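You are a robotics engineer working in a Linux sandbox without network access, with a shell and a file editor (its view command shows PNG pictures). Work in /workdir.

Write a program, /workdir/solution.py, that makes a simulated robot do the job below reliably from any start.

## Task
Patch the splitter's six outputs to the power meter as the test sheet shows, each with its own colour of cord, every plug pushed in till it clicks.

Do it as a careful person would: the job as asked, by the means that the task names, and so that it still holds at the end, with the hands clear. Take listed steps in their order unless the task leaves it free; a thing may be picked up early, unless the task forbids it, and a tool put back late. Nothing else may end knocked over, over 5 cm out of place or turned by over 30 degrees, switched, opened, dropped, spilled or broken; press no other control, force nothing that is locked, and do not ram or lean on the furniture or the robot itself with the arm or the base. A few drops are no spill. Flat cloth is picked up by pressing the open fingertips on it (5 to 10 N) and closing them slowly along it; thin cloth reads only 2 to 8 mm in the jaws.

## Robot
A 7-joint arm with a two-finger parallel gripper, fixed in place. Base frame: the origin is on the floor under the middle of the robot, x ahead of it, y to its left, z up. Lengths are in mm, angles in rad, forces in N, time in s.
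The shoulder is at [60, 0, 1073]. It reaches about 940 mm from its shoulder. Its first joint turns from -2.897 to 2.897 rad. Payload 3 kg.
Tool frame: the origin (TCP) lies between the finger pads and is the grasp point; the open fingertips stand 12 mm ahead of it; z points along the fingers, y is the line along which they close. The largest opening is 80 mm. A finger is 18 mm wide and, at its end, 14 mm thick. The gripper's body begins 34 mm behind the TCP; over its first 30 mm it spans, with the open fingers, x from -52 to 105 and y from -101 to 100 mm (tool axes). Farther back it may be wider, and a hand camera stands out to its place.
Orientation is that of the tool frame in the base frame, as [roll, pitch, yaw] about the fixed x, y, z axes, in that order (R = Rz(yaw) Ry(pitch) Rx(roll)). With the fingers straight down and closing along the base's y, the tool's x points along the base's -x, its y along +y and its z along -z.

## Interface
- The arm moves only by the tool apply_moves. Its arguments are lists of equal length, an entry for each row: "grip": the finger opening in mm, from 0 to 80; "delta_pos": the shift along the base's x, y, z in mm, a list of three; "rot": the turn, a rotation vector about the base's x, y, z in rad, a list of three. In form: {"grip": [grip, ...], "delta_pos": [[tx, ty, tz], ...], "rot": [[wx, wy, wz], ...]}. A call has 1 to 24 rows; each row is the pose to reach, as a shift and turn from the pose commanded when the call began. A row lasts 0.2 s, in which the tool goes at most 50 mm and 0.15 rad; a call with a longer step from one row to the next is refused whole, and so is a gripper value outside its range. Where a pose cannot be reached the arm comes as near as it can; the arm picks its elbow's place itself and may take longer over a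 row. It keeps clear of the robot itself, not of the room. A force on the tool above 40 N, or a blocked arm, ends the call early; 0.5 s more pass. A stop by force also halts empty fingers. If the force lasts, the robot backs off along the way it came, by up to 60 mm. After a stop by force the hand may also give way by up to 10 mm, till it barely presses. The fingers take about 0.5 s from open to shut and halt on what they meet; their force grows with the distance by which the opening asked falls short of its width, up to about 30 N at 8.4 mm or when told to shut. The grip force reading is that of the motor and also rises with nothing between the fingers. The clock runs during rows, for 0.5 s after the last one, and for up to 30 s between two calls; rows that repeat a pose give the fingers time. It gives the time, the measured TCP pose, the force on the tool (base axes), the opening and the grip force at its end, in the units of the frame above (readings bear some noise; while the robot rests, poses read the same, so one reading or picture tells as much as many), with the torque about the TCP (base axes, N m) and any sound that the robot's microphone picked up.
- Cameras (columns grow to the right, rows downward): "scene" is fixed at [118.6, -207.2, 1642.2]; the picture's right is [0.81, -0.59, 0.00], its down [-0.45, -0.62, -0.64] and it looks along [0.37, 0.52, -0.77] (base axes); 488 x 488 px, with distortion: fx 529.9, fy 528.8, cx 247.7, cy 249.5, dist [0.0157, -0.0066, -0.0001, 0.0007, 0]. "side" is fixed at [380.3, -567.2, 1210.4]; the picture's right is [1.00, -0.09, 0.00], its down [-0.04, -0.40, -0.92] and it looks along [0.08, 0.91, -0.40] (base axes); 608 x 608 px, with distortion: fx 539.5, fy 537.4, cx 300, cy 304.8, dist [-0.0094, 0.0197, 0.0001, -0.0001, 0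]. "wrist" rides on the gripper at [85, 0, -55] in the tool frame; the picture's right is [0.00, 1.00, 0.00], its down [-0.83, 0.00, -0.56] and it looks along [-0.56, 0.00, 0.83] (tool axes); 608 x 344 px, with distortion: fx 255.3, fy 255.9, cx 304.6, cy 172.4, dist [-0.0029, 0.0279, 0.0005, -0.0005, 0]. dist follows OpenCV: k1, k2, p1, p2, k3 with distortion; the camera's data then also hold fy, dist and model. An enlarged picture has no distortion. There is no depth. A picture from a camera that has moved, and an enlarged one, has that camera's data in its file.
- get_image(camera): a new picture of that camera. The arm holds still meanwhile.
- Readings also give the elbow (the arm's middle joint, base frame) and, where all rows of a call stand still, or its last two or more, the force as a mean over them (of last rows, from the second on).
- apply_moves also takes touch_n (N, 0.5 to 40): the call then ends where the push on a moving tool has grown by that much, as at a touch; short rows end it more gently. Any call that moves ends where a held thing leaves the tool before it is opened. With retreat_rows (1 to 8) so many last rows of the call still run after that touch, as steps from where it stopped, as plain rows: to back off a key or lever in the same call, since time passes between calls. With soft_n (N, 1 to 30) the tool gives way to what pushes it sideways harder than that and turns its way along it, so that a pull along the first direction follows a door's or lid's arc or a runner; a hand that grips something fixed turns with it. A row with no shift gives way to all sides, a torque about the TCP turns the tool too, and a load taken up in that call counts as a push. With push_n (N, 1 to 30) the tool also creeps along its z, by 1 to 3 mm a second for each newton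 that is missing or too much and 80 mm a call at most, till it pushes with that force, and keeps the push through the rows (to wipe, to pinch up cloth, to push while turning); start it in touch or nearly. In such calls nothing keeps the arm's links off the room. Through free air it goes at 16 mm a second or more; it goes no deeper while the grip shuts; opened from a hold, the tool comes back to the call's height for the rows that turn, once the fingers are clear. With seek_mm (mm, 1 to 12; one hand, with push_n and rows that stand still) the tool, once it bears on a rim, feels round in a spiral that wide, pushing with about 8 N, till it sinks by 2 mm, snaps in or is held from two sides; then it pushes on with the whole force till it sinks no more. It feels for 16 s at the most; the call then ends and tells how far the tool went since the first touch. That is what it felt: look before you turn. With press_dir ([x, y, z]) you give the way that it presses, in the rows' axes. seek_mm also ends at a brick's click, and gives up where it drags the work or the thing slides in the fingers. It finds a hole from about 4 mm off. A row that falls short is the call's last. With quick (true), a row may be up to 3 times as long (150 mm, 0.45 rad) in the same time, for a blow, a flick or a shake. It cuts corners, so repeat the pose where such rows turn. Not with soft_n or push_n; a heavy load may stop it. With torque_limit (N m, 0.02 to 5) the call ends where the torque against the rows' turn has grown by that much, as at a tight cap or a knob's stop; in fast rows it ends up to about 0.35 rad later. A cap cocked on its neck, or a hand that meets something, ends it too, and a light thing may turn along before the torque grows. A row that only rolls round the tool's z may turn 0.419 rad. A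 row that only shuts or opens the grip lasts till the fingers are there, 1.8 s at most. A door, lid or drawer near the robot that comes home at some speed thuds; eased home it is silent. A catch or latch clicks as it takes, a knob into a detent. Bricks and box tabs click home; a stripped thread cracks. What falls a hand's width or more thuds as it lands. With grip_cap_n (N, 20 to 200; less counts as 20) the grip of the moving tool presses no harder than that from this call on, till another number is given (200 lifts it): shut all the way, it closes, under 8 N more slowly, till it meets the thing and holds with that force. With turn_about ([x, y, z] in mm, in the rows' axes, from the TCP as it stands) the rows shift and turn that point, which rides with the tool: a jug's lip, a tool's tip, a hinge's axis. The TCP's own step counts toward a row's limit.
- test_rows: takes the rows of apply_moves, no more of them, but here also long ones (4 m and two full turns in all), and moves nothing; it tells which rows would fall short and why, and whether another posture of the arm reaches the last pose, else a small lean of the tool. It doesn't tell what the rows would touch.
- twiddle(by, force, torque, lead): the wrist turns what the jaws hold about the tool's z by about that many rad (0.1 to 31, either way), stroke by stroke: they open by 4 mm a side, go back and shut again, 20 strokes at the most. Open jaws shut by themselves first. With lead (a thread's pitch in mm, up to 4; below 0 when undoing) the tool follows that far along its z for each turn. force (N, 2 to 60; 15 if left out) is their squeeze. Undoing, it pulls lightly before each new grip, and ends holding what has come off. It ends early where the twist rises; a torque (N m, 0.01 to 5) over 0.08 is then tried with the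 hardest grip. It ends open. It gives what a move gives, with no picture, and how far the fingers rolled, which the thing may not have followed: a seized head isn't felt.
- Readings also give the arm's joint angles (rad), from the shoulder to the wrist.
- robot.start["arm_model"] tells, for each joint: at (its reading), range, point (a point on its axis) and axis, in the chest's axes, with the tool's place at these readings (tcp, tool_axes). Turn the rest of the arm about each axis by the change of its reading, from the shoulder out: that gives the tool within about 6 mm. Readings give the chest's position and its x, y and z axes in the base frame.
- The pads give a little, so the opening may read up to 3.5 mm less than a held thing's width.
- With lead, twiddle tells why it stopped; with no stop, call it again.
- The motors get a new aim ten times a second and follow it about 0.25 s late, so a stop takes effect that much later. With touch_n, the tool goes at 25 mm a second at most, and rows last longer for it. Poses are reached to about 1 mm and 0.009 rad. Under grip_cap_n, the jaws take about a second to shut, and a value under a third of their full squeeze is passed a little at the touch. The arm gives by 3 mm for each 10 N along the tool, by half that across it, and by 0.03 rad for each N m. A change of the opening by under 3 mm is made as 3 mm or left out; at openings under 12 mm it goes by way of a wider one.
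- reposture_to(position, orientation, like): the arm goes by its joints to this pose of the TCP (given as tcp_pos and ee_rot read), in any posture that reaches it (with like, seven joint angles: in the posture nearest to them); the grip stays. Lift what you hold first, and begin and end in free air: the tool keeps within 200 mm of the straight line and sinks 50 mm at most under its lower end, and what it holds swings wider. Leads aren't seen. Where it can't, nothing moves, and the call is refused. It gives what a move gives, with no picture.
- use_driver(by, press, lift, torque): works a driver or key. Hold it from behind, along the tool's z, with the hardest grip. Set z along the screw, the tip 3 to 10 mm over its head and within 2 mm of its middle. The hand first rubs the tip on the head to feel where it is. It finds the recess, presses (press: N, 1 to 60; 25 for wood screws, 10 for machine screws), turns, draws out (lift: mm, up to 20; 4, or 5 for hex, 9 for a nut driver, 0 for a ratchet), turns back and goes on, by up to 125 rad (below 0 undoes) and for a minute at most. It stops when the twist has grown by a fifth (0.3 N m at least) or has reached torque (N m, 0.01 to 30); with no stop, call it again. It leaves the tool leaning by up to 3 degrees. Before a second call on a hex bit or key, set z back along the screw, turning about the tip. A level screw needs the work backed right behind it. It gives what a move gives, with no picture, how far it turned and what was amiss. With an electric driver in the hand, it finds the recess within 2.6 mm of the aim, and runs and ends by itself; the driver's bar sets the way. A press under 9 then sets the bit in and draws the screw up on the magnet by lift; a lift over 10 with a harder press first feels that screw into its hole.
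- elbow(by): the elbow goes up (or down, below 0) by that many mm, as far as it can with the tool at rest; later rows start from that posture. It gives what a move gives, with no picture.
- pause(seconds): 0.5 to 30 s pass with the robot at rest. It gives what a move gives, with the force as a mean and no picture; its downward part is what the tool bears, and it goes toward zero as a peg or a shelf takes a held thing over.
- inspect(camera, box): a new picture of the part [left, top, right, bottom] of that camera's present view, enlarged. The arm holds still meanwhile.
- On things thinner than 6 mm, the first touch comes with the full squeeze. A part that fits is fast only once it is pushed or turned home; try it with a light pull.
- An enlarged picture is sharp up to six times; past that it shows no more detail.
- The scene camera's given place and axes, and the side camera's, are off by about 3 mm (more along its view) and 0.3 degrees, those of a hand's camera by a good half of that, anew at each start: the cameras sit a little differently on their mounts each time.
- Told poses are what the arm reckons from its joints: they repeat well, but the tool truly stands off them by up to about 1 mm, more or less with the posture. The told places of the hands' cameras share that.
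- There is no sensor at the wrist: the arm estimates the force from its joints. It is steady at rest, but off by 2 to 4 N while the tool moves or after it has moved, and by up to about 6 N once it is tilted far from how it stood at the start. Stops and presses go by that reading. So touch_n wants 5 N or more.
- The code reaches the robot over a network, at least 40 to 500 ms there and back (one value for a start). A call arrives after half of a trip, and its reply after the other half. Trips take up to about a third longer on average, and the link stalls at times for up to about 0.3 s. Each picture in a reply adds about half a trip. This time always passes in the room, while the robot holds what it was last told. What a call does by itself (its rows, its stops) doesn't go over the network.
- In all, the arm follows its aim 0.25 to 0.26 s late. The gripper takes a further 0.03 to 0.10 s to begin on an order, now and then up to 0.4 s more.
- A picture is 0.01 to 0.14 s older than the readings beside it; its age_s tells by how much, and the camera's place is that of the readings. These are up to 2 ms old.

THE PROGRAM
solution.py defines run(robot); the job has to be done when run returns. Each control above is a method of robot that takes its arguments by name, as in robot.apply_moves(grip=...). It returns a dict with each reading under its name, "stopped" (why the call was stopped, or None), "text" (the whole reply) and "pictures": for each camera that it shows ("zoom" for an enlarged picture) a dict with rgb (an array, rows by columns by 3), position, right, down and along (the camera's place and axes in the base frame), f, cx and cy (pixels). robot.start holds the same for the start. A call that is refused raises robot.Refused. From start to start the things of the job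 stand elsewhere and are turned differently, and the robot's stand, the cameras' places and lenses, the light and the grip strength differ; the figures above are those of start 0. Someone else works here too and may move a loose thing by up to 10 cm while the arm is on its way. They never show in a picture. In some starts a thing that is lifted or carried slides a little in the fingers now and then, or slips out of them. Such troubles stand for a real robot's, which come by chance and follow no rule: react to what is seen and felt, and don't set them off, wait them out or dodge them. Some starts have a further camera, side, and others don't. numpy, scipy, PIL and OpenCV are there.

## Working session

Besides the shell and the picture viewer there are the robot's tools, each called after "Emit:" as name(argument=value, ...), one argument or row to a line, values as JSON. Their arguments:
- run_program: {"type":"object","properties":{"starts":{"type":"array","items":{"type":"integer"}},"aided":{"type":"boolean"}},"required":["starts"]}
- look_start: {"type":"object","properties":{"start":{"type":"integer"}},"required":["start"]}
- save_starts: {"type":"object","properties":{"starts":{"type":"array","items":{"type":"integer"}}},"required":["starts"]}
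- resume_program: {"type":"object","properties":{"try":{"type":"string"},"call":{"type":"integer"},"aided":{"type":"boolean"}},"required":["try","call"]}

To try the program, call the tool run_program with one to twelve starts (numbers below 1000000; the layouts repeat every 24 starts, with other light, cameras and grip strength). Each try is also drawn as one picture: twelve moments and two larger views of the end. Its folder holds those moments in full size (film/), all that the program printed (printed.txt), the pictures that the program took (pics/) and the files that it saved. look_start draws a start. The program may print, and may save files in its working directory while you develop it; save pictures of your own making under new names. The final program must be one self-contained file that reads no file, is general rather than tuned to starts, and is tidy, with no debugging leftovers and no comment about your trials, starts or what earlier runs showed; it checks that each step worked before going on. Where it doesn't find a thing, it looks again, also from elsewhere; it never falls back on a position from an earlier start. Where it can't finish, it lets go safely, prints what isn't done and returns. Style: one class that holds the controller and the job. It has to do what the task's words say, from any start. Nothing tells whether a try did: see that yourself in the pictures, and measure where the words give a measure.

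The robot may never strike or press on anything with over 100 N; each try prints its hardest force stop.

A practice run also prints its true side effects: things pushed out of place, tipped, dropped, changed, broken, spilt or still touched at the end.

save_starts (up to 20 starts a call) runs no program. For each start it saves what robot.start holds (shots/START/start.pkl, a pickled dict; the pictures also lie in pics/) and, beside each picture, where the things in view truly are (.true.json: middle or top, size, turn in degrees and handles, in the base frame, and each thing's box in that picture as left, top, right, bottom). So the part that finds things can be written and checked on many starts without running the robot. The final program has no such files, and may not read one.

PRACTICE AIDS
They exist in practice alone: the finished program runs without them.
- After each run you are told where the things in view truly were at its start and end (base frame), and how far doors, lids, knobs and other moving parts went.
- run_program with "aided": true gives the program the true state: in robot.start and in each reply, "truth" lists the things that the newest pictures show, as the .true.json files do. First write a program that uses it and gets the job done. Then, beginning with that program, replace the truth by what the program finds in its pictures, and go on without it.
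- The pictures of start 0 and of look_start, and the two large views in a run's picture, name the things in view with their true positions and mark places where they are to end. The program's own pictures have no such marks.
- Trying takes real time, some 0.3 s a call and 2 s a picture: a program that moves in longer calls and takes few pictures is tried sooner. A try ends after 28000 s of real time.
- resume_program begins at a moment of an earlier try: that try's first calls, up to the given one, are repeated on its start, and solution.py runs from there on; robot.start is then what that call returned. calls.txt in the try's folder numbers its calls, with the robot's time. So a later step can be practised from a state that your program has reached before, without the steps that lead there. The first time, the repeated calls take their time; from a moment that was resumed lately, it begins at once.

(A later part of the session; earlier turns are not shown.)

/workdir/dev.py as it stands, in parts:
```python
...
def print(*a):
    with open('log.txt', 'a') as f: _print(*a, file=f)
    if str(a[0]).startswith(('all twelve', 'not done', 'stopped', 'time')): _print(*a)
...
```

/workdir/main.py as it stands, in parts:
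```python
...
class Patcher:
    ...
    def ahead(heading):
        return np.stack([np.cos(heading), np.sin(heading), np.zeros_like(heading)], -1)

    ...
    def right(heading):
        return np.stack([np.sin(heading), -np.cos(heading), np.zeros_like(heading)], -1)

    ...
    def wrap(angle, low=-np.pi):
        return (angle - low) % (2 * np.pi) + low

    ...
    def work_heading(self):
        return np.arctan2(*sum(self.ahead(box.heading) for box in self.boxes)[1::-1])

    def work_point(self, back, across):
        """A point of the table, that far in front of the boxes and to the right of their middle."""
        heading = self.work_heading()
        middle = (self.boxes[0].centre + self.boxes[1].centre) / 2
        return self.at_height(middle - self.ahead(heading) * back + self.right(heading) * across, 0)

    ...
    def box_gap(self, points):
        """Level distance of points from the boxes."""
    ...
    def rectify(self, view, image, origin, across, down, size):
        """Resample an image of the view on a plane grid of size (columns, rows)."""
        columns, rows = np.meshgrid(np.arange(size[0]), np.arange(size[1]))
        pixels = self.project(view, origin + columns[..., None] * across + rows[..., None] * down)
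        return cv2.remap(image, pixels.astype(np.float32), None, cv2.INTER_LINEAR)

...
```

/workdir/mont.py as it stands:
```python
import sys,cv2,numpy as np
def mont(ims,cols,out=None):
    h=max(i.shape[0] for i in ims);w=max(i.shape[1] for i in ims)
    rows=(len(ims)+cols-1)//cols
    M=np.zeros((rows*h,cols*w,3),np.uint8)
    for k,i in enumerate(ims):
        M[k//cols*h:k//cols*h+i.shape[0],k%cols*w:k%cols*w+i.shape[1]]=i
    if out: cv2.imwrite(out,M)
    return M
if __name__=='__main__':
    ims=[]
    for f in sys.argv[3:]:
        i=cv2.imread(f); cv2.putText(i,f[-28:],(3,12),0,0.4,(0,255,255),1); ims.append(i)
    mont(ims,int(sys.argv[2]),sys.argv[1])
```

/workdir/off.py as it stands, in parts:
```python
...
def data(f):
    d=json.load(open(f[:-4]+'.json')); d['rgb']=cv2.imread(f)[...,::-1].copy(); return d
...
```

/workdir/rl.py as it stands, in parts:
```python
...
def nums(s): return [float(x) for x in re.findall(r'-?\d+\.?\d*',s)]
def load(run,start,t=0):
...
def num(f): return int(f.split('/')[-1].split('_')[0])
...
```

Emit:
run_program(
  starts=[4,14],
  aided=true,
)

```text
start 4: the program crashed; ended at 65 s after 53 calls; force stops 2, the hardest at 40 N; side effects: none; picture: runs/034_start4/film.png
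truly, at the start (base frame, mm): blue patch cord middle [430.0, 370.0, 742.0]; blue plug middle [417.0, 668.0, 744.0], turned 2.0 degrees; blue plug middle [442.0, 72.0, 744.0], turned -178.0 degrees; orange patch cord middle [328.0, 275.0, 742.0]; orange plug middle [313.0, 573.0, 744.0], turned 3.0 degrees; orange plug middle [344.0, -23.0, 744.0], turned -177.0 degrees; green patch cord middle [559.0, 355.0, 742.0]; green plug middle [602.0, 650.0, 744.0], turned -8.0 degrees; green plug middle [514.0, 60.0, 744.0], turned 173.0 degrees; brown patch cord middle [401.0, 265.0, 742.0]; brown plug middle [360.0, 560.0, 744.0], turned 8.0 degrees; brown plug middle [441.0, -31.0, 744.0], turned -172.0 degrees; red patch cord middle [518.0, 209.0, 742.0]; red plug middle [480.0, 505.0, 744.0], turned 8.0 degrees; red plug middle [563.0, -86.0, 744.0], turned -172.0 degrees; yellow patch cord middle [352.0, 395.0, 742.0]
truly, at the end (base frame, mm): blue patch cord middle [430.0, 370.0, 742.0]; blue plug middle [417.0, 668.0, 744.0], turned 2.0 degrees; blue plug middle [442.0, 72.0, 744.0], turned -178.0 degrees; orange patch cord middle [328.0, 275.0, 742.0]; orange plug middle [313.0, 573.0, 744.0], turned 3.0 degrees; orange plug middle [344.0, -23.0, 744.0], turned -177.0 degrees; green patch cord middle [569.0, 356.0, 742.0]; green plug middle [605.0, 649.0, 744.0], turned 9.0 degrees; green plug middle [515.0, 63.0, 744.0], turned 173.0 degrees; brown patch cord middle [401.0, 265.0, 742.0]; brown plug middle [360.0, 560.0, 744.0], turned 8.0 degrees; brown plug middle [441.0, -31.0, 744.0], turned -172.0 degrees; red patch cord middle [518.0, 209.0, 742.0]; red plug middle [480.0, 505.0, 744.0], turned 8.0 degrees; red plug middle [563.0, -86.0, 744.0],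 turned -172.0 degrees; yellow patch cord middle [352.0, 395.0, 742.0]
touch hand 0.0 0.0 F -1.4 -0.7 box 0.4 -0.2 -0.1 -0.1 27 None stopped in row 13: the force on the tool changed by as much as was asked; the commanded pose now lies on the row's line, as far along as the tool got
step hand 0.5 4.8 F -13.3 -1.2 box 1.0 -0.4 -0.0 -0.3 26 None None
step hand 10.4 10.2 F -14.6 -1.3 box 7.8 -6.7 -0.2 -3.1 27 None None
step hand 21.8 16.1 F -3.3 0.0 box 18.4 -10.3 0.2 -5.4 27 None stopped in row 8: the force on the tool passed its limit at 40 N (the readings are from after the stop); the commanded pose is now the measured one
step hand 23.0 16.1 F -3.9 1.4 box 19.2 -11.0 -0.1 -5.7 27 None stopped in row 6: the force on the tool passed its limit at 40 N (the readings are from after the stop); the commanded pose is now the measured one
step hand 22.9 12.6 F -20.5 19.4 box 19.4 -11.1 -0.2 -5.7 27 None None
step hand 17.5 -9.0 F 1.0 -1.2 box 5.8 -10.8 3.9 -10.6 10 None None
touch hand 0.0 0.0 F 1.1 -1.7 box 0.3 -0.2 -0.1 0.0 30 None stopped in row 13: the force on the tool changed by as much as was asked; the commanded pose now lies on the row's line, as far along as the tool got
step hand 0.2 4.0 F -15.9 -1.8 box 0.3 -0.1 -0.1 0.0 30 None None
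step hand 11.0 10.9 F -17.5 -1.1 box 11.0 0.0 0.0 0.0 29 None None
step hand 24.3 10.8 F -16.4 -1.6 box 24.3 0.1 -0.0 0.0 30 None None
step hand 36.0 11.2 F -15.0 -2.3 box 36.2 0.0 0.1 -0.0 30 None None
step hand 36.1 2.7 F 1.5 -0.5 box 36.3 -0.3 0.1 -0.0 30 None None
step hand 9.8 2.5 F 1.0 -0.9 box 7.6 1.9 13.7 -2.5 6 None None
Traceback (most recent call last):
  File "solution.py", line 1244, in run
    P.remeasure(box)
    ~~~~~~~~~~~^^^^^
  File "solution.py", line 488, in remeasure
    raise RuntimeError('a box was lost from sight')
RuntimeError: a box was lost from sight

start 14: the program ran to its end; ended at 68 s after 53 calls; force stops 3, the hardest at 40 N; side effects: none; picture: runs/034_start14/film.png
truly, at the start (base frame, mm): blue patch cord middle [430.0, -461.0, 742.0]; blue plug middle [727.0, -483.0, 744.0], turned -94.0 degrees; blue plug middle [133.0, -439.0, 744.0], turned 86.0 degrees; orange patch cord middle [377.0, -343.0, 742.0]; orange plug middle [675.0, -342.0, 744.0], turned -90.0 degrees; orange plug middle [79.0, -344.0, 744.0], turned 90.0 degrees; green patch cord middle [323.0, -612.0, 742.0]; green plug middle [618.0, -568.0, 744.0], turned -82.0 degrees; green plug middle [28.0, -656.0, 744.0], turned 98.0 degrees; brown patch cord middle [291.0, -385.0, 742.0]; brown plug middle [586.0, -426.0, 744.0], turned -97.0 degrees; brown plug middle [-4.0, -359.0, 744.0], turned 84.0 degrees; red patch cord middle [249.0, -505.0, 742.0]; red plug middle [548.0, -499.0, 744.0], turned -89.0 degrees; red plug middle [-49.0, -512.0, 744.0], turned 91.0 degrees; yellow patch cord middle [280.0, -401.0, 742.0]
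truly, at the end (base frame, mm): blue patch cord middle [430.0, -461.0, 742.0]; blue plug middle [727.0, -483.0, 744.0], turned -94.0 degrees; blue plug middle [133.0, -439.0, 744.0], turned 86.0 degrees; orange patch cord middle [377.0, -343.0, 742.0]; orange plug middle [675.0, -342.0, 744.0], turned -90.0 degrees; orange plug middle [79.0, -344.0, 744.0], turned 90.0 degrees; green patch cord middle [326.0, -632.0, 742.0]; green plug middle [617.0, -569.0, 744.0], turned -80.0 degrees; green plug middle [31.0, -658.0, 744.0], turned 86.0 degrees; brown patch cord middle [291.0, -385.0, 742.0]; brown plug middle [586.0, -426.0, 744.0], turned -97.0 degrees; brown plug middle [-4.0, -359.0, 744.0], turned 84.0 degrees; red patch cord middle [249.0, -505.0, 742.0]; red plug middle [548.0, -499.0, 744.0], turned -89.0 degrees; red plug middle [-49.0, -512.0, 744.0], turned 91.0 degrees; yellow patch cord middle [280.0, -401.0, 742.0]
touch hand 0.0 0.0 F -1.6 2.2 box -0.0 0.6 -0.2 0.2 22 None stopped in row 13: the force on the tool changed by as much as was asked; the commanded pose now lies on the row's line, as far along as the tool got
step hand 0.1 4.5 F -12.6 1.1 box 0.3 0.5 -0.9 0.1 20 None None
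step hand 9.2 12.1 F -15.5 1.8 box 7.6 -1.8 -0.9 -1.9 19 None None
step hand 13.2 13.2 F -2.4 3.1 box 11.1 -2.1 -0.4 -2.4 19 None stopped in row 5: the force on the tool passed its limit at 40 N (the readings are from after the stop); the commanded pose is now the measured one
step hand 16.3 14.9 F -4.6 3.3 box 13.2 -4.4 -0.8 -3.3 19 None stopped in row 8: the force on the tool passed its limit at 40 N (the readings are from after the stop); the commanded pose is now the measured one
step hand 20.2 14.8 F -6.4 5.3 box 16.1 -6.6 -0.5 -4.2 19 None stopped in row 11: the force on the tool passed its limit at 40 N (the readings are from after the stop); the commanded pose is now the measured one
step hand 10.7 0.9 F 1.1 1.6 box 3.4 -6.7 4.2 -8.4 8 None None
touch hand 0.0 0.0 F 1.1 0.1 box 0.1 -0.2 0.1 -0.2 26 None stopped in row 13: the force on the tool changed by as much as was asked; the commanded pose now lies on the row's line, as far along as the tool got
step hand -0.1 3.5 F -16.2 -0.8 box -0.1 -0.3 -0.2 -0.2 26 None None
step hand 10.1 10.5 F -20.1 0.5 box 10.4 0.3 0.1 -0.0 26 None None
step hand 24.4 11.5 F -18.8 2.1 box 24.4 0.6 0.3 0.1 26 None None
step hand 36.5 10.9 F -18.0 1.0 box 36.6 0.2 0.0 0.0 26 None None
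step hand 36.4 3.7 F -0.1 2.0 box 36.6 0.6 0.2 0.1 27 None None
step hand 10.3 1.8 F 1.5 1.0 box -19.2 9.7 8.5 2.1 2 None None
```

```bash
cd /workdir && for r in 026 027 028 029 030 031; do echo == $r; tail -12 runs/${r}_start4/printed.txt | cut -c1-220; done; cat exp2.py | head -60
```

```text
== 026
== 027
height -0.2779927879163324
0.8
[499.2 593.6 757.3] [ 3.3 -2.2 -1.2] stopped in row 8: the force on the tool changed by as much as was asked; the commanded pose now lies on the row's line, as far along as the tool got
1 False [497.  593.5 757.2] [ 12.3 -10.2  -1.4] None 0.0
2 True [481.5 604.6 756.6] [ 9.5 -9.3 -1. ] None 0.0
3 True [474.9 608.4 757.6] [ 9.1 -8.9 -1. ] None 0.0
4 True [467.7 614.  757.1] [ 8.3 -9.1 -0.9] None 0.0
5 True [458.8 618.3 757.1] [  9.5 -10.   -1.5] None 0.0
6 True [451.2 623.9 757.1] [  9.3 -10.1  -2.5] None 0.0
7 True [444.  628.4 757.3] [10.2 -9.6 -2.1] None 0.0
8 True [434.8 633.  757.4] [ 9.5 -8.6 -1.7] None 0.0
9 True [427.6 638.9 757.1] [ 8.9 -8.7 -2.1] None 0.0
== 028
2 [8.9 1.9 9.4] [-16.4   1.3   0.1] None None
3 [14.3  2.2 10.8] [-17.8   2.9  -0.1] None None
4 [20.8 -0.2 13.4] [-14.1   2.2  -3.6] None None
5 [24.8  2.4 15.4] [-14.4   2.2  -3.1] None None
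6 [30.1  1.9 18. ] [-15.1   2.4   0.1] None None
7 [32.7  2.2 19.1] [-0.2  0.  -0.6] stopped in row 4: the force on the tool passed its limit at 40 N (the readings are from after the stop); the commanded pose is now the measured one None
8 [34.1  4.6 19.1] [-16.9  -2.6   5.3] None None
1 [34.   4.8 19.1] [-21.6  -5.4  15.9] None None
2 [34.   5.8 18.6] [-2.6 -0.2  1.6] stopped in row 4: the force on the tool passed its limit at 40 N (the readings are from after the stop); the commanded pose is now the measured one None
3 [34.1  5.5 11. ] [-3.7 -1.1  0.1] None None
None
[585.77514717 441.0540811  782.        ] -1.424180006457165
== 029
   press 5.3 12.0 None
   seek [9.2 0.2 0.4] None None
   press 9.6 10.8 None
insert False lateral 0.5 z 0.5
True False
lift [0.1 0.  0.4] [-1.5  3.  -8.9] [-0.08, 0.23, 0.15] None None 8.2
lift [1.  0.3 3.2] [ -4.7   2.9 -12.1] [-0.11, 0.29, 0.03] None None 8.2
[ 6.6 -0.1  0.5] 15.932285234525796
lift [2.9 0.3 8.9] [ -1.8   2.9 -12.6] [-0.1, 0.37, 0.0] None None 8.2
lift [ 3.  -0.7 12.4] [ -0.5   2.8 -12.9] [-0.13, 0.37, 0.01] None None 8.2
lift [ 4.8 -0.7 18.1] [  3.    0.2 -13.2] [-0.16, 0.2, 0.05] None None 8.2
[10.  -0.8 13.1] 16.957992556634633
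== 030
press -5.4 -0.1 0.7 F 9.4 -1.3 -2.2 None
down -5.0 -0.4 0.4 F 9.1 -2.8 -7.0 None
press -4.7 -0.7 0.2 F 15.0 -5.0 -7.8 None
press -3.7 -1.1 -0.7 F 15.4 -3.9 -6.2 None
press -2.4 -1.4 -0.9 F 16.4 -3.0 -5.7 None
press 0.4 -2.3 -1.3 F 13.5 -0.2 -4.8 None
press 1.8 -2.8 -1.2 F 14.5 -0.6 -5.1 None
press 2.6 -3.3 -1.2 F 16.1 0.1 -5.4 None
press 4.8 -3.9 -0.9 F 16.8 1.8 -4.8 None
press 6.5 -4.1 -1.2 F 17.5 3.2 -5.5 None
press 9.3 -4.9 -0.9 F 14.8 4.2 -5.7 None
[9.  6.3 0.7] 14.96241379027374
== 031
table 738.06
[417.29021504 670.88712081 744.        ] 84.00000000000001
pick blue deep 0.3 8.2
namespace(nose=np.float64(25.13728008344435), drop=np.float64(10.777992787916332)) [417.6 667.7 755.1] True
[556.4 444.5 780.4] 4.054628782804617 28.663823724535543
in -6.9 -0.2 -0.4 F 2.3 1.2 2.0 None
press -5.7 -0.1 -0.3 F 4.0 1.2 2.6 None
press -4.7 -0.0 -0.3 F 7.5 0.4 2.1 None
press -3.9 -0.1 0.0 F 10.4 -0.1 1.8 None
press -2.9 -0.2 -0.2 F 12.1 -1.4 1.6 None
press -0.1 -0.3 -0.1 F 12.8 -1.6 1.9 snap
[-1.3  0.3  0.7] 16.003721678651438 [529.2 538.1 793. ] [548.40452147 539.54477367 781.02646712]

def run(robot):
    P = Patcher(robot)
    P.boxes = [SimpleNamespace(centre=np.array([555., 444.6, 782]), heading=np.radians(4)), SimpleNamespace(centre=np.array([573.7, 166.2, 782]), heading=np.radians(-2.5))]
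    P.table = 740.0
    P.calibrate_mount()
    P.table = 740.0
    P.sheet = {'blue': (0, 2), 'orange': (1, 0), 'green': (2, 4), 'brown': (3, 1), 'red': (4, 5), 'yellow': (5, 3)}
    box = P.boxes[0]
    plug = P.examine(SimpleNamespace(colour='blue', centre=np.array([418., 670, 744])))
    print(plug.centre, np.degrees(plug.heading))
    plug.centre = plug.centre - P.ahead(plug.heading) * 3
    held = P.pick(plug, False, [])
    z = P.pos[2] + 38
    print(held, P.pos, P.carry(box, 0))
    fit = P.fit_row(P.picture(), box.centre, box.heading, True)
    print(fit.centre.round(1), np.degrees(fit.heading), fit.score)
    P.update_box(box, fit)
    fw = P.ahead(box.heading)
    mouth = P.socket(box, 0) - fw * (held.nose + 3)
    mouth[2] = z
    end = mouth + fw * 7.7
    P.move(mouth - fw * 12, box.heading, P.LEAN, step=12)
    P.settle(mouth - fw * 4, box.heading, P.LEAN, 0.5)
    rest = P.force
    def show(tag):
        d = P.pos - end; f = rest - P.force
        print(tag, round(d @ fw, 1), round(d @ P.right(box.heading), 1), round(d[2], 1), 'F', round(f @ fw, 1), round(f @ P.right(box.heading), 1), round(f[2], 1), P.reply.get('heard'))
    P.rows(np.outer([2, 4, 5, 5], fw)); show('in')
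    for k in range(9):
        P.rows([fw * 1.0, fw * 2.0, fw * 2.0]); show('press')
        if P.reply.get('heard'): break
    fit = P.fit_row(P.picture(), box.centre, box.heading, True)
    print((P.socket(fit, 0) - P.socket(box, 0)).round(1), fit.score, P.pos, P.socket(fit, 0))
```

View /workdir/runs/034_start14/film.png

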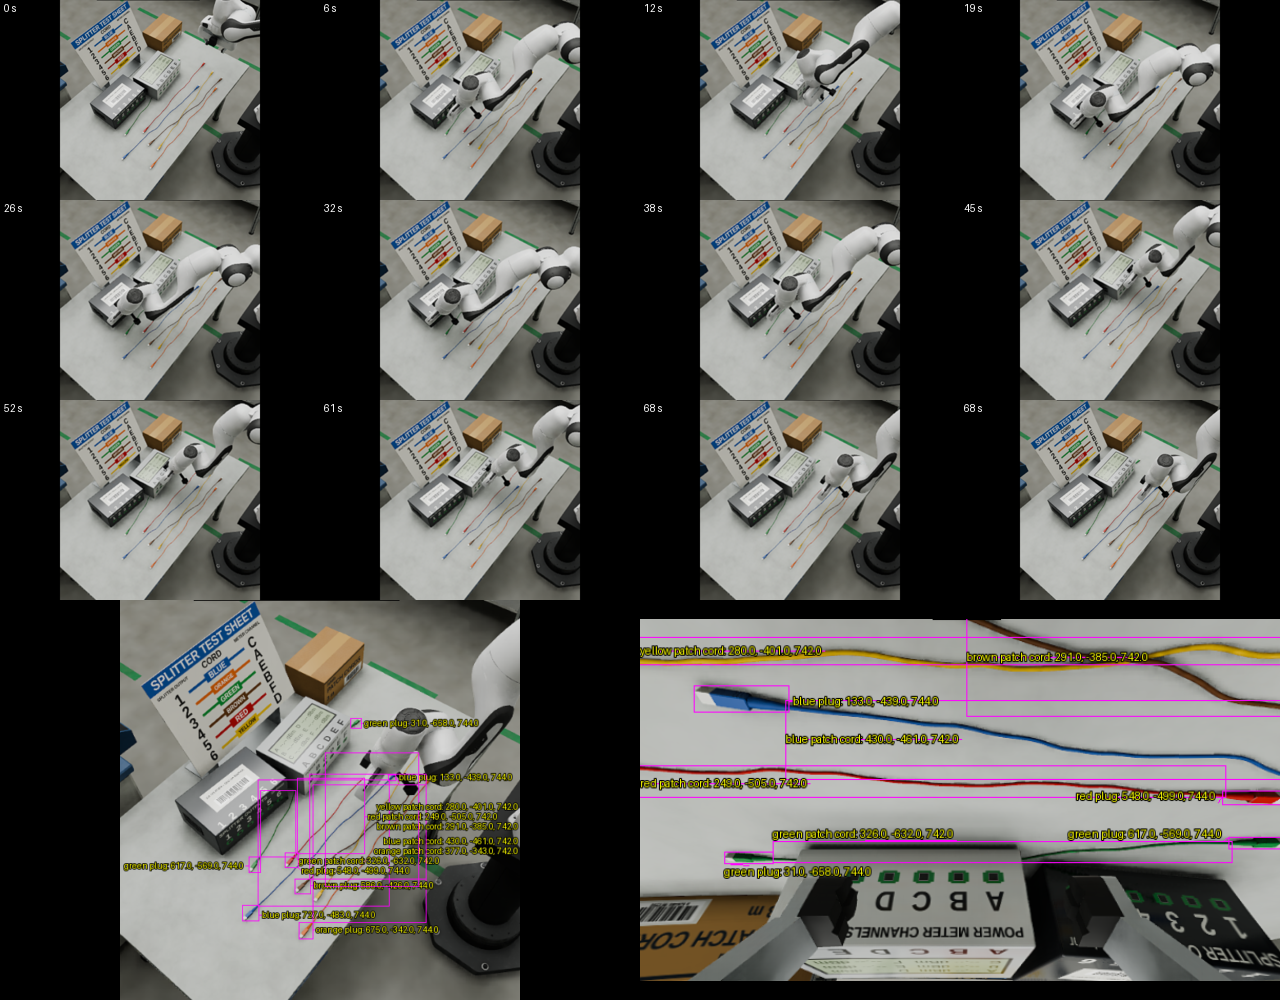

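```bash
cd /workdir && cat > rk.py <<'EOF'
"""rk.py RUN...: what each rake / relay did to its plug (distance from face, angle to the face's normal)"""
import sys,re,glob,rl,numpy as np
for run in sys.argv[1:]:
  for d in sorted(glob.glob(f'runs/{run}_start*')):
    s=d.split('start')[1]; P=rl.load(run,s); L=open(d+'/log.txt').read().split('\n'); ev=[]
    for l in L:
        m=re.match(r'(\d+) handle (\w+) (\d) \[\s*(\S+)\s+(\S+)\s*\] (\S+) .*direct (\w+) crossed (\w+)',l)
        if m:
            c=np.array([float(m[4]),float(m[5]),744]); ev.append(dict(t=int(m[1]),k=m[2][:2]+m[3],gap=P.box_gap(c[None])[0],a=np.degrees(P.wrap(np.radians(float(m[6]))-P.work_heading())),D=m[7]=='True',X=m[8]=='True',act='',h=''))
        elif ev and l.startswith('  rake'): n=rl.nums(l); ev[-1]['act']=f'RAKE d{n[0]:.0f} s{n[-1]:.0f}'
        elif ev and l.startswith('  relay'): n=rl.nums(l); ev[-1]['act']=f'rel d{n[0]:.0f} sk{n[5]:.0f} l{n[6]:.0f}'
        elif ev and l.startswith('  height'): ev[-1]['h']=l.split()[1]
    o=[]
    for i,e in enumerate(ev):
        if e['act'] and not e['D'] and e['t']<1300:
            n=next((f for f in ev[i+1:] if f['k']==e['k']),None)
            o.append(f"{e['k']} {e['gap']:.0f}/{e['a']:.0f} {e['act']} h{e['h']} > "+(f"{n['gap']:.0f}/{n['a']:.0f}{'D'*n['D']}{'X'*n['X']}" if n else '?'))
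    print(s,' | '.join(o))
EOF
python3 rk.py 032
```

```text
48 re0 49/97 rel d195 sk-120 l27 h1.1 > 143/36D | gr0 73/68 rel d20 sk-20 l27 h0.8 > 116/63D | gr1 47/-83 rel d-3 sk-180 l27 h3.3 > 157/-92D | re1 69/-46 rel d75 sk20 l27 h0.6 > 92/-0 | re1 92/-0 rel d20 sk0 l27 h-0.2 > 116/-47D | br0 305/144 rel d45 sk40 l8 h0.2 > 350/92D
49 bl1 48/-88 rel d60 sk60 l27 h1.3 > 206/-41DX | re1 100/-99 rel d60 sk60 l27 h0.9 > 114/-76 | gr0 65/79 rel d265 sk0 l27 h0.2 > 103/45D | re0 33/74 rel d95 sk-40 l27 h-0.1 > ? | re1 114/-76 rel d-3 sk0 l27 h3.9 > 133/-91D | br1 95/-54 rel d-3 sk-180 l27 h3.8 > 185/115 | bl1 166/-30 rel d20 sk0 l27 h0.2 > 169/-15D | br1 185/115 rel d-3 sk-180 l27 h3.7 > 107/-74 | br0 207/73 rel d-3 sk0 l27 h3.9 > ? | br1 107/-74 rel d-3 sk0 l8 h3.9 > ?
51 gr1 89/-98 rel d20 sk60 l27 h5.8 > 87/-96 | gr1 87/-96 rel d20 sk60 l27 h5.7 > 87/-96 | bl0 60/78 rel d20 sk-60 l27 h5.9 > 60/77 | bl0 60/77 rel d20 sk-60 l27 h5.8 > 61/78 | gr1 87/-96 rel d25 sk60 l27 h4.2 > 86/-97 | bl0 61/78 rel d20 sk-60 l27 h6.0 > 63/78 | bl0 63/78 RAKE d65 s105 h1.1 > 142/42D | gr1 86/-97 RAKE d65 s88 h0.5 > 135/-75D | gr0 65/80 RAKE d220 s220 h0.5 > 84/46 | gr0 84/46 RAKE d50 s48 h0.1 > 114/43D | re0 198/51 rel d20 sk0 l27 h2.1 > 256/73D
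53 bl1 74/-76 rel d40 sk20 l27 h1.6 > 155/-74D | gr1 42/-90 rel d65 sk60 l27 h1.8 > 97/-61D | gr0 69/90 rel d-3 sk0 l8 h4.1 > 106/51D | bl0 96/80 rel d255 sk-20 l27 h1.6 > 99/54 | bl0 99/54 rel d115 sk40 l27 h1.6 > 178/-15X | bl0 178/-15 rel d55 sk-20 l8 h1.9 > 143/65D | re0 122/95 rel d25 sk0 l27 h1.3 > 121/124X | re0 121/124 rel d20 sk-20 l8 h1.2 > 123/131 | re0 123/131 rel d-3 sk0 l27 h3.3 > 126/130D
54 gr0 34/-89 rel d50 sk60 l27 h1.0 > 114/-30D | re0 84/77 rel d50 sk-20 l27 h0.4 > 144/99D | ye0 189/-97 rel d20 sk20 l27 h2.7 > 135/-80X | re1 156/111 rel d205 sk0 l27 h0.3 > 185/-60D | ye0 135/-80 rel d50 sk60 l27 h0.0 > 107/113 | ye0 107/113 rel d45 sk-120 l27 h-0.1 > 113/175 | ye0 113/175 rel d155 sk0 l8 h0.2 > 134/73 | bl0 152/92 rel d70 sk0 l27 h-0.2 > 168/88 | bl0 168/88 rel d-3 sk0 l27 h3.6 > 204/100D | ye0 134/73 rel d40 sk-20 l27 h-0.0 > 158/122D | gr1 139/115 rel d20 sk-20 l27 h-0.0 > 143/109 | gr1 143/109 rel d30 sk-20 l27 h0.1 > 60/89
55 bl1 36/-91 RAKE d110 s165 h0.7 > 121/-42D | ye0 85/77 RAKE d50 s59 h2.0 > 164/99X | gr0 34/69 rel d80 sk-40 l27 h0.3 > 95/68 | bl0 120/60 rel d20 sk-40 l27 h2.4 > 112/59 | ye0 164/99 rel d-3 sk-180 l27 h3.9 > 132/76X | gr0 95/68 rel d20 sk0 l27 h0.0 > 103/44D | bl0 112/59 rel d20 sk-40 l27 h1.5 > 102/48 | ye1 157/-100 rel d-3 sk-180 l27 h3.9 > 162/-102X | bl0 102/48 rel d20 sk-40 l27 h1.2 > 95/55 | ye0 132/76 rel d70 sk0 l27 h2.2 > 132/74 | ye1 162/-102 rel d-3 sk-180 l27 h4.5 > 188/-96X | ye0 132/74 rel d70 sk0 l27 h2.7 > 139/72X | bl0 95/55 RAKE d55 s79 h-0.1 > 145/68 | br0 161/79 rel d-3 sk0 l27 h3.1 > 183/64D | ye0 139/72 rel d20 sk-20 l27 h1.6 > 189/87DX | ye1 188/-96 rel d-3 sk-180 l27 h4.3 > 167/-86D | or1 171/-98 rel d95 sk60 l27 h0.0 > 161/-75D | re1 176/-75 rel d50 sk0 l27 h-0.1 > 112/-77D | re0 142/72 rel d-3 sk0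 l27 h4.1 > 190/62D | bl0 145/68 rel d35 sk-20 l27 h-0.1 > 149/80D | ye0 128/69 rel d55 sk-20 l27 h-0.1 > 158/44D
57 re0 50/91 rel d115 sk-60 l27 h1.0 > ? | gr1 30/-88 rel d155 sk60 l27 h0.7 > 198/4D | gr0 60/56 rel d20 sk-60 l27 h4.9 > 186/-14X | bl1 127/81 rel d55 sk0 l27 h0.5 > 197/56DX | gr0 186/-14 rel d20 sk0 l27 h0.2 > 175/20D | bl0 168/34 rel d50 sk0 l27 h0.1 > 228/16X | bl0 228/16 rel d30 sk0 l27 h0.2 > 250/15 | bl0 250/15 rel d60 sk40 l27 h0.1 > 264/37D | ye0 185/88 rel d55 sk-40 l27 h-0.0 > 290/-29D
59 re0 62/83 rel d95 sk-40 l27 h-0.7 > 165/17DX | gr1 48/-89 rel d-3 sk-180 l27 h3.6 > 185/-77D | gr0 53/83 rel d50 sk-40 l27 h-0.3 > 128/77 | gr0 128/77 rel d20 sk0 l27 h0.1 > 123/72D | re1 144/-78 rel d135 sk0 l27 h-0.2 > 170/-28DX
```

```bash
cd /workdir && cat > t5.py <<'EOF'
import rl,off,cv2,numpy as np,sys,re
from mont import mont
ims=[]
for run,s in [('032',x) for x in (48,49,51,53,54,55,57,59)]:
    P=rl.load(run,s); t=int(re.search(r'survey (\d+)',open(P.dir+'/log.txt').read())[1])
    fs=[f for f in P.pics[1:] if P.times[rl.num(f)]<=t+1 and abs(off.data(f)['position'][2]-1090)<4]
    for f in fs[:3]:
        v=off.see(P,f); h=P.work_heading(); o=P.work_point(-150,-700)
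        g=P.rectify(v,v.rgb,o,P.right(h)*4,-P.ahead(h)*4,(350,160))
        w=cv2.medianBlur(np.clip(g.mean(2),0,255).astype(np.uint8),9)
        im=np.clip(g[...,::-1],0,255).astype(np.uint8).copy()
        for lv,c in ((120,(0,0,255)),(145,(255,0,0))):
            cs,_=cv2.findContours((w>lv).astype(np.uint8),cv2.RETR_LIST,cv2.CHAIN_APPROX_NONE); cv2.drawContours(im,cs,-1,c,1)
        ims.append(im)
mont(ims,3,'v/a.png')
EOF
python3 t5.py; python3 t4.py 032 48 51 53 55 54 59 | cut -c1-900
```

```text
48 re0h ez+0.1 l-1.7 y+0.2 c-9 | br0h ez+0.2 l-1.4 y+0.2 c-9S | or0h ez+0.0 l-1.0 y-0.2 c-8 | gr0d ez-0.9 l-2.0 y+0.1 c-10S | bl1h ez-1.4 l-1.8 y+0.2 c-5 | ye1h ez-0.5 l-1.6 y+0.2 c-7 | re1d ez+0.7 l-0.6 y+0.2 c-9 | bl0d ez-2.2 l-2.0 y-0.0 c-4 | or1d ez-1.4 l-1.6 y+0.1 c-6 | gr1d ez-0.4 l-1.4 y+0.1 c-7 | br1d ez-1.1 l-1.3 y+0.0 c-6 | ye0d ez-1.0 l-1.6 y+0.1 c-9
51 or0h ez-0.3 l-0.5 y+0.6 c-9 | gr1d ez-0.3 l-0.9 y+0.6 c-7 | br0d ez+1.1 l+0.7 y+0.2 c-12S | gr0d ez-0.2 l-0.4 y+0.5 c-9 | bl1h ez-0.6 l-1.0 y+0.8 c-8 | re0d ez-0.2 l-0.5 y+0.6 c-11S | bl0d ez-0.6 l-0.3 y+0.6 c-10S | ye0d ez-0.1 l-0.5 y+0.6 c-9 | or1d ez-1.0 l-1.0 y+0.6 c-7 | br1d ez-1.1 l-1.1 y+0.7 c-7 | re1d ez-0.2 l-1.0 y+0.7 c-7 | ye1d ez-0.9 l-1.3 y+0.6 c-8
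53 gr0d ez-0.6 l-1.9 y-0.2 c-9 | bl1h ez+0.8 l-0.8 y+0.0 c-7 | bl0h ez-0.8 l-2.2 y-0.3 c-9 | re0d ez-0.3 l-1.5 y-0.2 c-7 | gr1d ez-0.4 l-1.7 y+0.0 c-10S | br1h ez-0.1 l-1.3 y-0.1 c-8 | ye1h ez-0.6 l-1.8 y-0.1 c-8 | or0d ez-0.7 l-1.8 y-0.2 c-8 | br0d ez-0.6 l-1.6 y-0.2 c-9 | re1d ez-0.5 l-1.7 y-0.1 c-8 | or1d ez-0.7 l-1.5 y-0.2 c-7 | ye0d ez-0.7 l-1.6 y-0.1 c-10
55 gr1d ez-0.1 l-0.8 y-0.3 c-8 | bl1d ez-0.4 l-1.0 y-0.1 c-8 | gr0d ez-0.7 l-1.3 y-0.3 c-8 | or0d ez-0.7 l-1.2 y-0.2 c-9 | br0h ez-0.1 l-0.7 y-0.2 c-8 | re1d ez-0.3 l-0.8 y-0.2 c-8S | re0d ez-1.4 l-1.9 y-0.2 c-9 | or1d ez-0.5 l-0.8 y-0.2 c-7 | ye1h ez-0.5 l-1.1 y-0.2 c-8S | br1d ez-0.5 l-1.0 y-0.2 c-8 | ye0d ez-0.6 l-1.3 y-0.2 c-9 | bl0d ez-0.7 l-1.3 y-0.2 c-7
54 gr0d ez-0.1 l-1.1 y+0.1 c-9S | ye1h ez-0.5 l-1.5 y+0.1 c-8 | re0h ez+0.6 l-0.5 y+0.0 c-7S | bl1h ez-0.2 l-1.0 y+0.1 c-11S | br0d ez-0.4 l-1.3 y-0.0 c-8 | or0d ez-1.0 l-1.5 y-0.0 c-8 | re1d ez+0.1 l-0.9 y-0.1 c-9S | bl0h ez-0.7 l-1.5 y-0.2 c-5 | or1d ez-0.5 l-1.0 y+0.0 c-7 | br1d ez-1.0 l-1.3 y-0.0 c-6 | ye0h ez-0.3 l-1.4 y+0.0 c-3S
59 br0d ez-0.5 l+0.3 y-0.1 c-6 | gr0d ez-0.6 l+0.2 y-0.2 c-7 | bl1d ez-0.9 l-0.4 y-0.1 c-6 | bl0d ez-0.6 l-0.2 y+0.2 c-7 | ye0d ez-0.8 l+0.0 y+0.0 c-7 | re1d ez-1.1 l-0.2 y-0.1 c-6 | or0d ez-0.5 l+0.2 y-0.1 c-6 | or1d ez-0.6 l-0.1 y+0.0 c-6 | ye1d ez-1.1 l-0.1 y-0.0 c-7 | gr1d ez-1.1 l+0.0 y-0.0 c-8 | br1d ez-0.6 l+0.1 y+0.0 c-6 | re0h ez-0.8 l+0.2 y+2.2 c-7 | re1h ez+0.3 l+1.2 y+0.1 c-11 | ye0h ez+0.4 l+1.5 y+0.2 c-18S
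```

View /workdir/v/a.png

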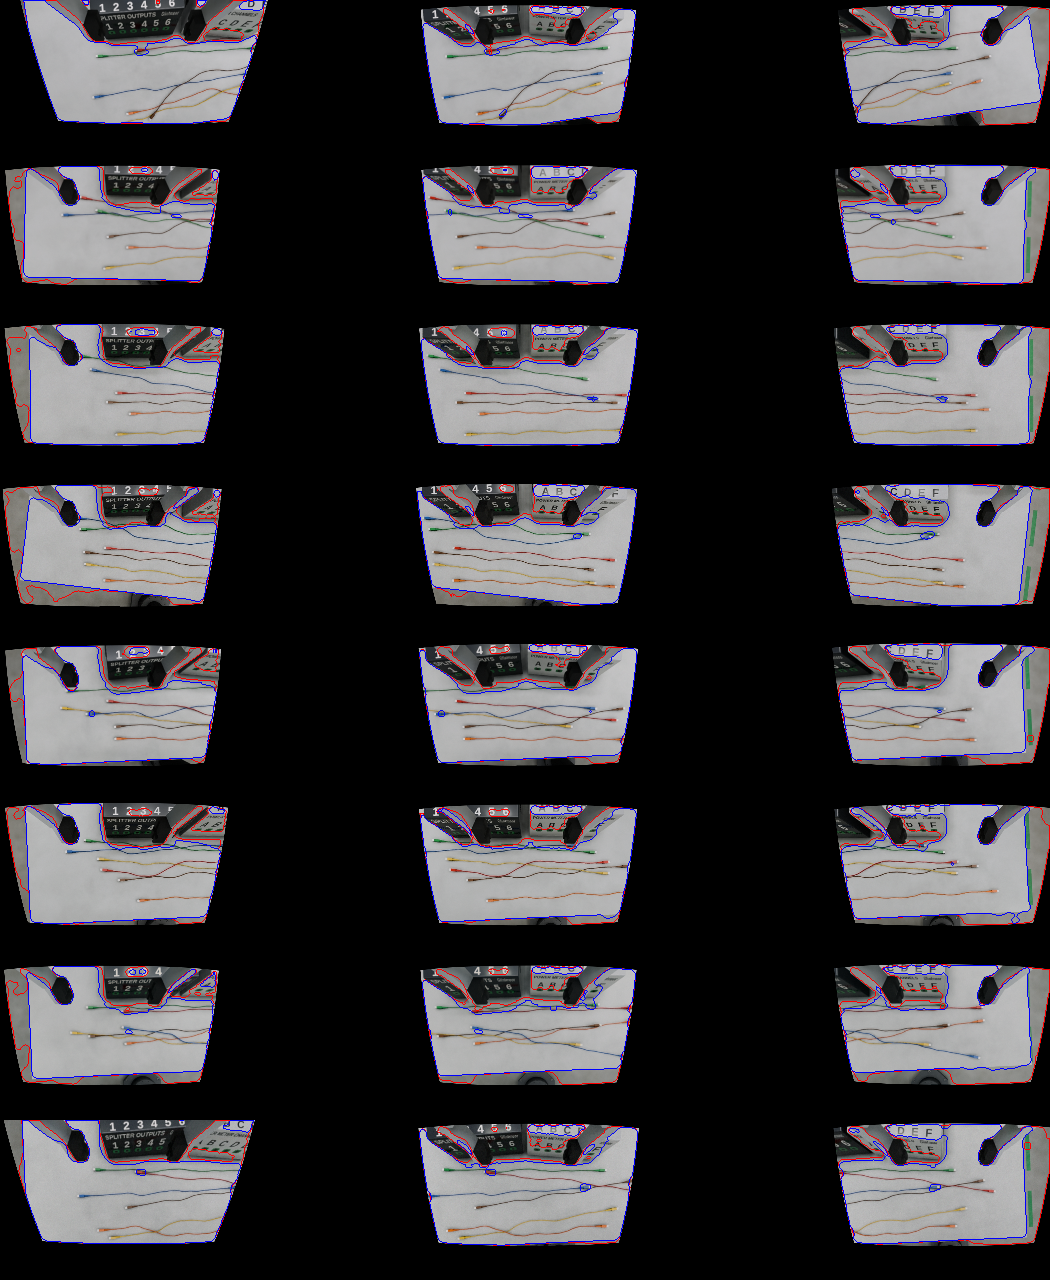

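```bash
cd /workdir && cat > pr.py <<'EOF'
import sys,re,rl
for s in sys.argv[2:]:
    o=[];cur=''
    for l in open(f'runs/{sys.argv[1]}_start{s}/log.txt'):
        m=re.match(r'\d+ handle (\w+) (\d)',l)
        if m: k=m[1][:2]+m[2]
        t=l.strip()
        if t.startswith('press'): n=rl.nums(t); cur+=f' {n[0]:.0f}:{n[1]:.0f}'
        elif t.startswith('seek'): cur+=f' S{rl.nums(t)[0]:.0f}'
        elif t.startswith('insert'): o.append(k+cur+(' ok' if t.split()[1]!='0' else ' FAIL')); cur=''
    print(s,' | '.join(o))
EOF
python3 pr.py 032 48 51 53 54 55 57; grep -h "40 N\|passed its" -B2 runs/032_*/log.txt | grep -v "^--" | cut -c1-70 | grep -v "@" | awk '{print $1}' | sed 's/[0-9]\+/N/' | sort | uniq -c
```

```text
48 re0 -7:7 -5:8 -3:8 ok | br0 -7:7 -6:11 -5:13 -4:15 S-0 ok | or0 -6:5 -5:6 -4:8 -3:12 -2:12 1:11 3:11 ok | gr0 -7:8 -6:12 -6:14 -4:15 S-1 ok | bl1 -4:2 -4:5 -2:7 -0:7 1:7 ok | ye1 -5:5 -4:10 -3:12 -0:11 ok | re1 -6:8 -5:12 -3:12 -1:11 ok | bl0 -5:2 -3:5 -2:7 -0:7 -0:6 1:6 ok | or1 -4:4 -3:6 -3:8 -0:10 2:9 ok | gr1 -6:5 -5:8 -3:12 -2:12 1:11 ok | br1 -5:4 -3:7 -2:8 0:8 2:8 ok | ye0 -6:7 -5:10 -3:10 -1:10 ok
51 or0 -6:7 -5:10 -2:8 -0:9 ok | gr1 -6:4 -4:6 -2:7 -0:7 ok | br0 -8:12 -7:15 S-4 -4:14 -3:16 -0:16 ok | gr0 -6:7 -5:10 -2:7 ok | bl1 -5:6 -4:9 -3:12 -2:13 1:12 ok | re0 -7:11 -6:14 S-2 ok | bl0 -7:9 -6:12 -4:13 -3:14 S-2 ok | ye0 -6:8 -5:10 -2:9 ok | or1 -5:6 -4:9 -3:12 -1:12 1:12 ok | br1 -5:6 -4:9 -3:12 -1:13 0:14 ok | re1 -5:5 -4:8 -2:10 -0:9 ok | ye1 -5:7 -4:10 -2:8 0:8 ok
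53 gr0 -6:10 -5:12 -2:12 ok | bl1 -5:6 -4:9 -2:8 0:8 ok | bl0 -7:8 -5:12 -3:10 ok | re0 -5:6 -3:7 -2:8 -0:9 ok | gr1 -6:10 -6:13 -4:14 S-2 ok | br1 -6:6 -5:9 -4:13 -1:11 ok | ye1 -6:5 -5:9 -4:12 -2:13 0:13 ok | or0 -6:7 -4:8 -2:8 -0:10 ok | br0 -6:9 -5:11 -3:12 -2:12 ok | re1 -6:6 -5:8 -2:4 -0:6 ok | or1 -6:4 -4:6 -3:11 -1:12 1:14 ok | ye0 -6:10 -5:12 -3:13 -2:14 ok
54 gr0 -6:9 -5:12 -4:14 S-2 -2:4 -2:13 -2:17 -0:17 2:16 ok | ye1 -6:7 -5:9 -4:13 -1:10 ok | re0 -5:6 -4:11 -3:15 S2 ok | bl1 -8:10 -8:16 S1 2:10 4:10 ok | br0 -6:7 -4:10 -3:11 -1:12 ok | or0 -5:7 -5:10 -3:12 -1:12 1:13 ok | re1 -6:8 -5:11 -4:14 S1 1:9 2:13 4:14 7:16 FAIL | bl0 -4:3 -3:6 -2:8 -0:10 2:10 ok | or1 -6:4 -4:6 -2:8 0:7 ok | br1 -5:3 -4:6 -2:8 0:7 ok | ye0 -4:-2 -2:-1 -2:2 -1:6 -0:10 2:13 3:14 S9 9:7 FAIL
55 gr1 -6:7 -5:10 -5:12 -2:11 ok | bl1 -6:6 -5:10 -4:13 -2:14 0:13 ok | gr0 -6:7 -5:8 -4:13 -2:13 -0:14 ok | or0 -6:8 -5:11 -3:10 -1:11 ok | br0 -6:8 -4:11 -3:10 -1:10 ok | re1 -5:7 -5:11 -4:14 -2:15 S1 1:15 2:18 ok | re0 -6:8 -5:11 -3:10 -1:10 ok | or1 -5:6 -5:8 -4:11 -2:13 0:13 ok | ye1 -6:7 -5:10 -4:13 -2:14 S0 ok | br1 -6:6 -5:10 -4:14 -1:12 1:11 ok | ye0 -6:8 -4:8 -2:7 ok | bl0 -6:4 -4:8 -3:9 -0:8 ok
57 bl0 -5:8 -5:10 -2:12 -1:11 ok | or0 -5:8 -4:11 -3:15 S-0 ok | gr0 -7:7 -5:11 -5:15 S-2 -2:14 -2:20 -1:22 FAIL | br0 -5:8 -4:10 -3:11 -0:11 ok | or1 -5:5 -4:8 -3:11 -1:12 1:13 ok
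      5 N
      1 height
      4 proud
      1 rake
      1 relay
      1 the
```

```bash
cd /workdir && grep -n -B14 -A6 "insert 0" runs/032_start57/log.txt | cut -c1-150 | head -40; grep -h "  pick" runs/032_*/log.txt | awk '{print $2,$4}' | sort | uniq -c | awk '{printf "%s %s x%s; ",$2,$3,$1}'; python3 lg.py 032 57 | grep gre0 | cut -c1-260 | head -20
```

```text
173-  pick deep -0.3 2.1 table 740.2
174-2122 handle yellow 0 [250.5 334. ] 13 0.79 tries 4 direct True crossed False cord 330
175-  relay d -3.0 cost 23 at [253. 335.] 13 skew 0 lean 27 to [213. 455.] 12
176-  height 4.1 width 0.0
177-2153 handle green 0 [374.9 262.6] 27 0.98 tries 5 direct True crossed False cord 305
178-  pick high 2.9 7.6 table 740.2
179-  refit [-0.1 -0.1  0.2] -0.1 19.4 z 781.3 level 796.0
180-     press -6.6 7.3
181-     press -5.3 10.6
182-     press -4.7 14.8
183-     seek -2.4 
184-     press -2.3 14.0
185-     press -2.0 20.5
186-     press -1.1 22.4
187:  insert 0 lateral 0.2 z 1.0
188-  failed, arrived True None 7.8 [-7.5 10.7 -7.3]
189-      @ 2218 None stopped in row 3: the force on the tool changed by as much as was aske [-4.0, -1.0, -3.0]
190-      @ 2219 None stopped in row 1: the force on the tool changed by as much as was aske [-4.0, -4.0, -1.0]
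191-      @ 2220 None stopped in row 1: the force on the tool changed by as much as was aske [-3.0, -1.0, -3.0]
192-      @ 2221 None stopped in row 1: the force on the tool changed by as much as was aske [-2.0, 0.0, -3.0]
193-      @ 2222 None stopped in row 1: the force on the tool changed by as much as was aske [-1.0, -3.0, -3.0]
deep 0.0 x1; deep 0.6 x1; deep 1.5 x1; deep 2.1 x1; deep 2.2 x1; deep 6.8 x3; deep 7.0 x3; deep 7.6 x8; deep 7.7 x10; deep 7.8 x13; deep 7.9 x12; deep 8.0 x14; deep 8.4 x1; high 0.0 x5; high 0.8 x2; high 2.1 x1; high 6.8 x2; high 7.6 x5; high 7.7 x2; high 7.8 x5; high 7.9 x7; high 8.0 x3; high 8.2 x1; high 8.5 x1; 115 gre0 (238,696,98) .99 t0 |R20 c65 at [242 677] 38 sk-60 to [207 647] 87 |h4.9 w0 |
263 gre0 (415,330,28) .98 t1 X |R20 c27 at [398 321] 28 sk0 to [458 230] 27 |h0.2 w5.3 |no yellow [401 351 744] |S1 |no green [176 269 744] ... |
1617 gre0 (199,571,62) .99 t2 D |pick deep 0.3 7  |failed, arrived False None 6.8 [-0.7 0.3 -1.1] |
1638 gre0 (192,558,63) .99 t3 D |R-3 c20 at [193 561] 63 sk0 to [213 531] 57 |h4.1 w6.8 |
1660 gre0 (211,528,56) .99 t4 D |pick deep -0.1 6.8  |
2153 gre0 (375,263,27) .98 t5 D |pick high 2.9 7.6  |seek -2.4 |insert 0 0.2 z 1 |failed, arrived True None 7.8 [-7.5 10.7 -7.3] |remeasured [348.7 660 781.6] 46.1 16 moved 6.2 |no green [321 661 744] |S1 |no green [176 263 744] |S1 |no green [178 263 744] |
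3406 gre0 (266,514,76) .98 t6 D |pick deep 0.1 6.8  |S2 |
3518 gre0 (266,515,75) .99 t7 D |pick deep -0.2 7  |failed, arrived False None 6.8 [-0.4 -0.5 0.1] |S2 |
```

```bash
cd /workdir && ls runs/032_start54 runs/032_start54/film | head -50; for s in 48 49 51 53 54 55 57 59; do python3 lg.py 032 $s | grep -E "pick \w+ \S+ (6\.|7 |7\.[0-3])|insert 0" | cut -c1-230 | sed "s/^/$s: /"; done; python3 lg.py 032 54 | grep -E "red1|yel0" | cut -c1-250 | head -20
```

```text
runs/032_start54:
calls.txt
film
film.png
log.txt
pics
printed.txt
solution.py

runs/032_start54/film:
00_0s.png
01_78s.png
02_228s.png
03_444s.png
04_756s.png
05_1164s.png
06_1605s.png
07_2449s.png
08_2866s.png
09_3351s.png
10_4128s.png
11_4609s.png
54: 559 red1 (286,-263,-107) .98 t2 D |pick deep 0.5 7.9  |seek 0.8 |insert 0 4.6 z 2.2 |failed, arrived True None 7.9 [-0.2 -9.2 -5.2] |remeasured [535.8 -295.5 781.7] -52.9 13.8 moved 2 |no red [447 -335 744] |S1 |
54: 1290 yel0 (437,-174,75) .91 t5 D |pick high 3.8 8.2  |@ 1352 it sank and bears again, or is held from two sides; [-1, -3, -0] |seek 8.9 |insert 0 4 z 1.7 |failed, arrived True None 8.2 [-0.6 -5.3 -0.5] |remeasured [738 -111.6 781.
57: 1617 gre0 (199,571,62) .99 t2 D |pick deep 0.3 7  |failed, arrived False None 6.8 [-0.7 0.3 -1.1] |
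57: 1660 gre0 (211,528,56) .99 t4 D |pick deep -0.1 6.8  |
57: 2153 gre0 (375,263,27) .98 t5 D |pick high 2.9 7.6  |seek -2.4 |insert 0 0.2 z 1 |failed, arrived True None 7.8 [-7.5 10.7 -7.3] |remeasured [348.7 660 781.6] 46.1 16 moved 6.2 |no green [321 661 744] |S1 |no green [176 263 744] |
57: 2598 gre1 (206,529,46) .98 t1 D |pick high 3.9 6.8  |
57: 2901 gre1 (304,564,80) .99 t4 D |pick high 3.3 6.8  |
57: 3185 gre1 (269,528,77) .99 t5 D |pick deep -0.1 7  |failed, arrived False None 6.8 [2.4 0.3 -2.9] |S2 |
57: 3294 gre1 (267,514,76) .98 t6 D |pick deep -0.2 6.8  |S2 |
57: 3406 gre0 (266,514,76) .98 t6 D |pick deep 0.1 6.8  |S2 |
57: 3518 gre0 (266,515,75) .99 t7 D |pick deep -0.2 7  |failed, arrived False None 6.8 [-0.4 -0.5 0.1] |S2 |
59: 2382 yel0 (551,-288,-84) .89 t11 D X |pick high 4.1 7.8  |seek -10.9 |insert 0 9.3 z 3.6 |failed, arrived True None 7.8 [-1.3 2.6 -1 ] |remeasured [831.7 -202.6 783.5] -39.5 13.1 moved 6.2 |
181 yel0 (461,-116,-144) .82 t0 |R20 c121 at [477 -105] -124 sk20 to [542 -129] -122 |h2.7 w1.3 |no yellow [531 -147 744] |S0 |
220 red1 (552,-24,-123) .82 t0 D |pick high 4.1 0.8  |no red [552 -24 744] |S0 |no red [583 21 744] |S0 |
306 red1 (603,-26,64) .8 t1 X |R205 c88 at [460 -150] 20 sk0 to [378 -62] 20 |h0.3 w1.1 |no yellow [480 -272 744] |S0 |no red [579 -34 744] |S0 |no yellow [587 -56 744] |
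559 red1 (286,-263,-107) .98 t2 D |pick deep 0.5 7.9  |seek 0.8 |insert 0 4.6 z 2.2 |failed, arrived True None 7.9 [-0.2 -9.2 -5.2] |remeasured [535.8 -295.5 781.7] -52.9 13.8 moved 2 |no red [447 -335 744] |S1 |
687 yel0 (648,-7,-127) .78 t1 X |R50 c75 at [677 33] -60 sk60 to [664 110] -108 |h0 w0 |@ 709 pop None [-2, -2, -0] |S1 |no yellow [615 -43 744] |
775 yel0 (554,-148,66) .81 t2 |R-3 c33 at [556 -145] 246 sk-180 lean 8 to [526 -131] 117 |R45 c104 at [537 -190] 304 sk-120 to [385 -219] 207 |h-0.1 w0.4 |
822 yel0 (411,-250,128) .8 t3 |R-3 c32 at [409 -247] 308 sk-180 to [313 -388] 222 |R155 c94 at [383 -313] -91 sk0 lean 8 to [280 -150] -91 |h0.2 w0 |no green [670 -110 744] |S0 |no green [175 -590 744] |no green [101 -766 744] |no green [253 -710 744
990 yel0 (704,52,26) .98 t4 |R40 c41 at [669 35] 6 sk-20 to [628 54] 27 |h-0 w1.4 |no red [534 -59 744] |S0 |no red [398 -121 744] |S1 |
1290 yel0 (437,-174,75) .91 t5 D |pick high 3.8 8.2  |@ 1352 it sank and bears again, or is held from two sides; [-1, -3, -0] |seek 8.9 |insert 0 4 z 1.7 |failed, arrived True None 8.2 [-0.6 -5.3 -0.5] |remeasured [738 -111.6 781.8] -40.6 11 moved 41
```

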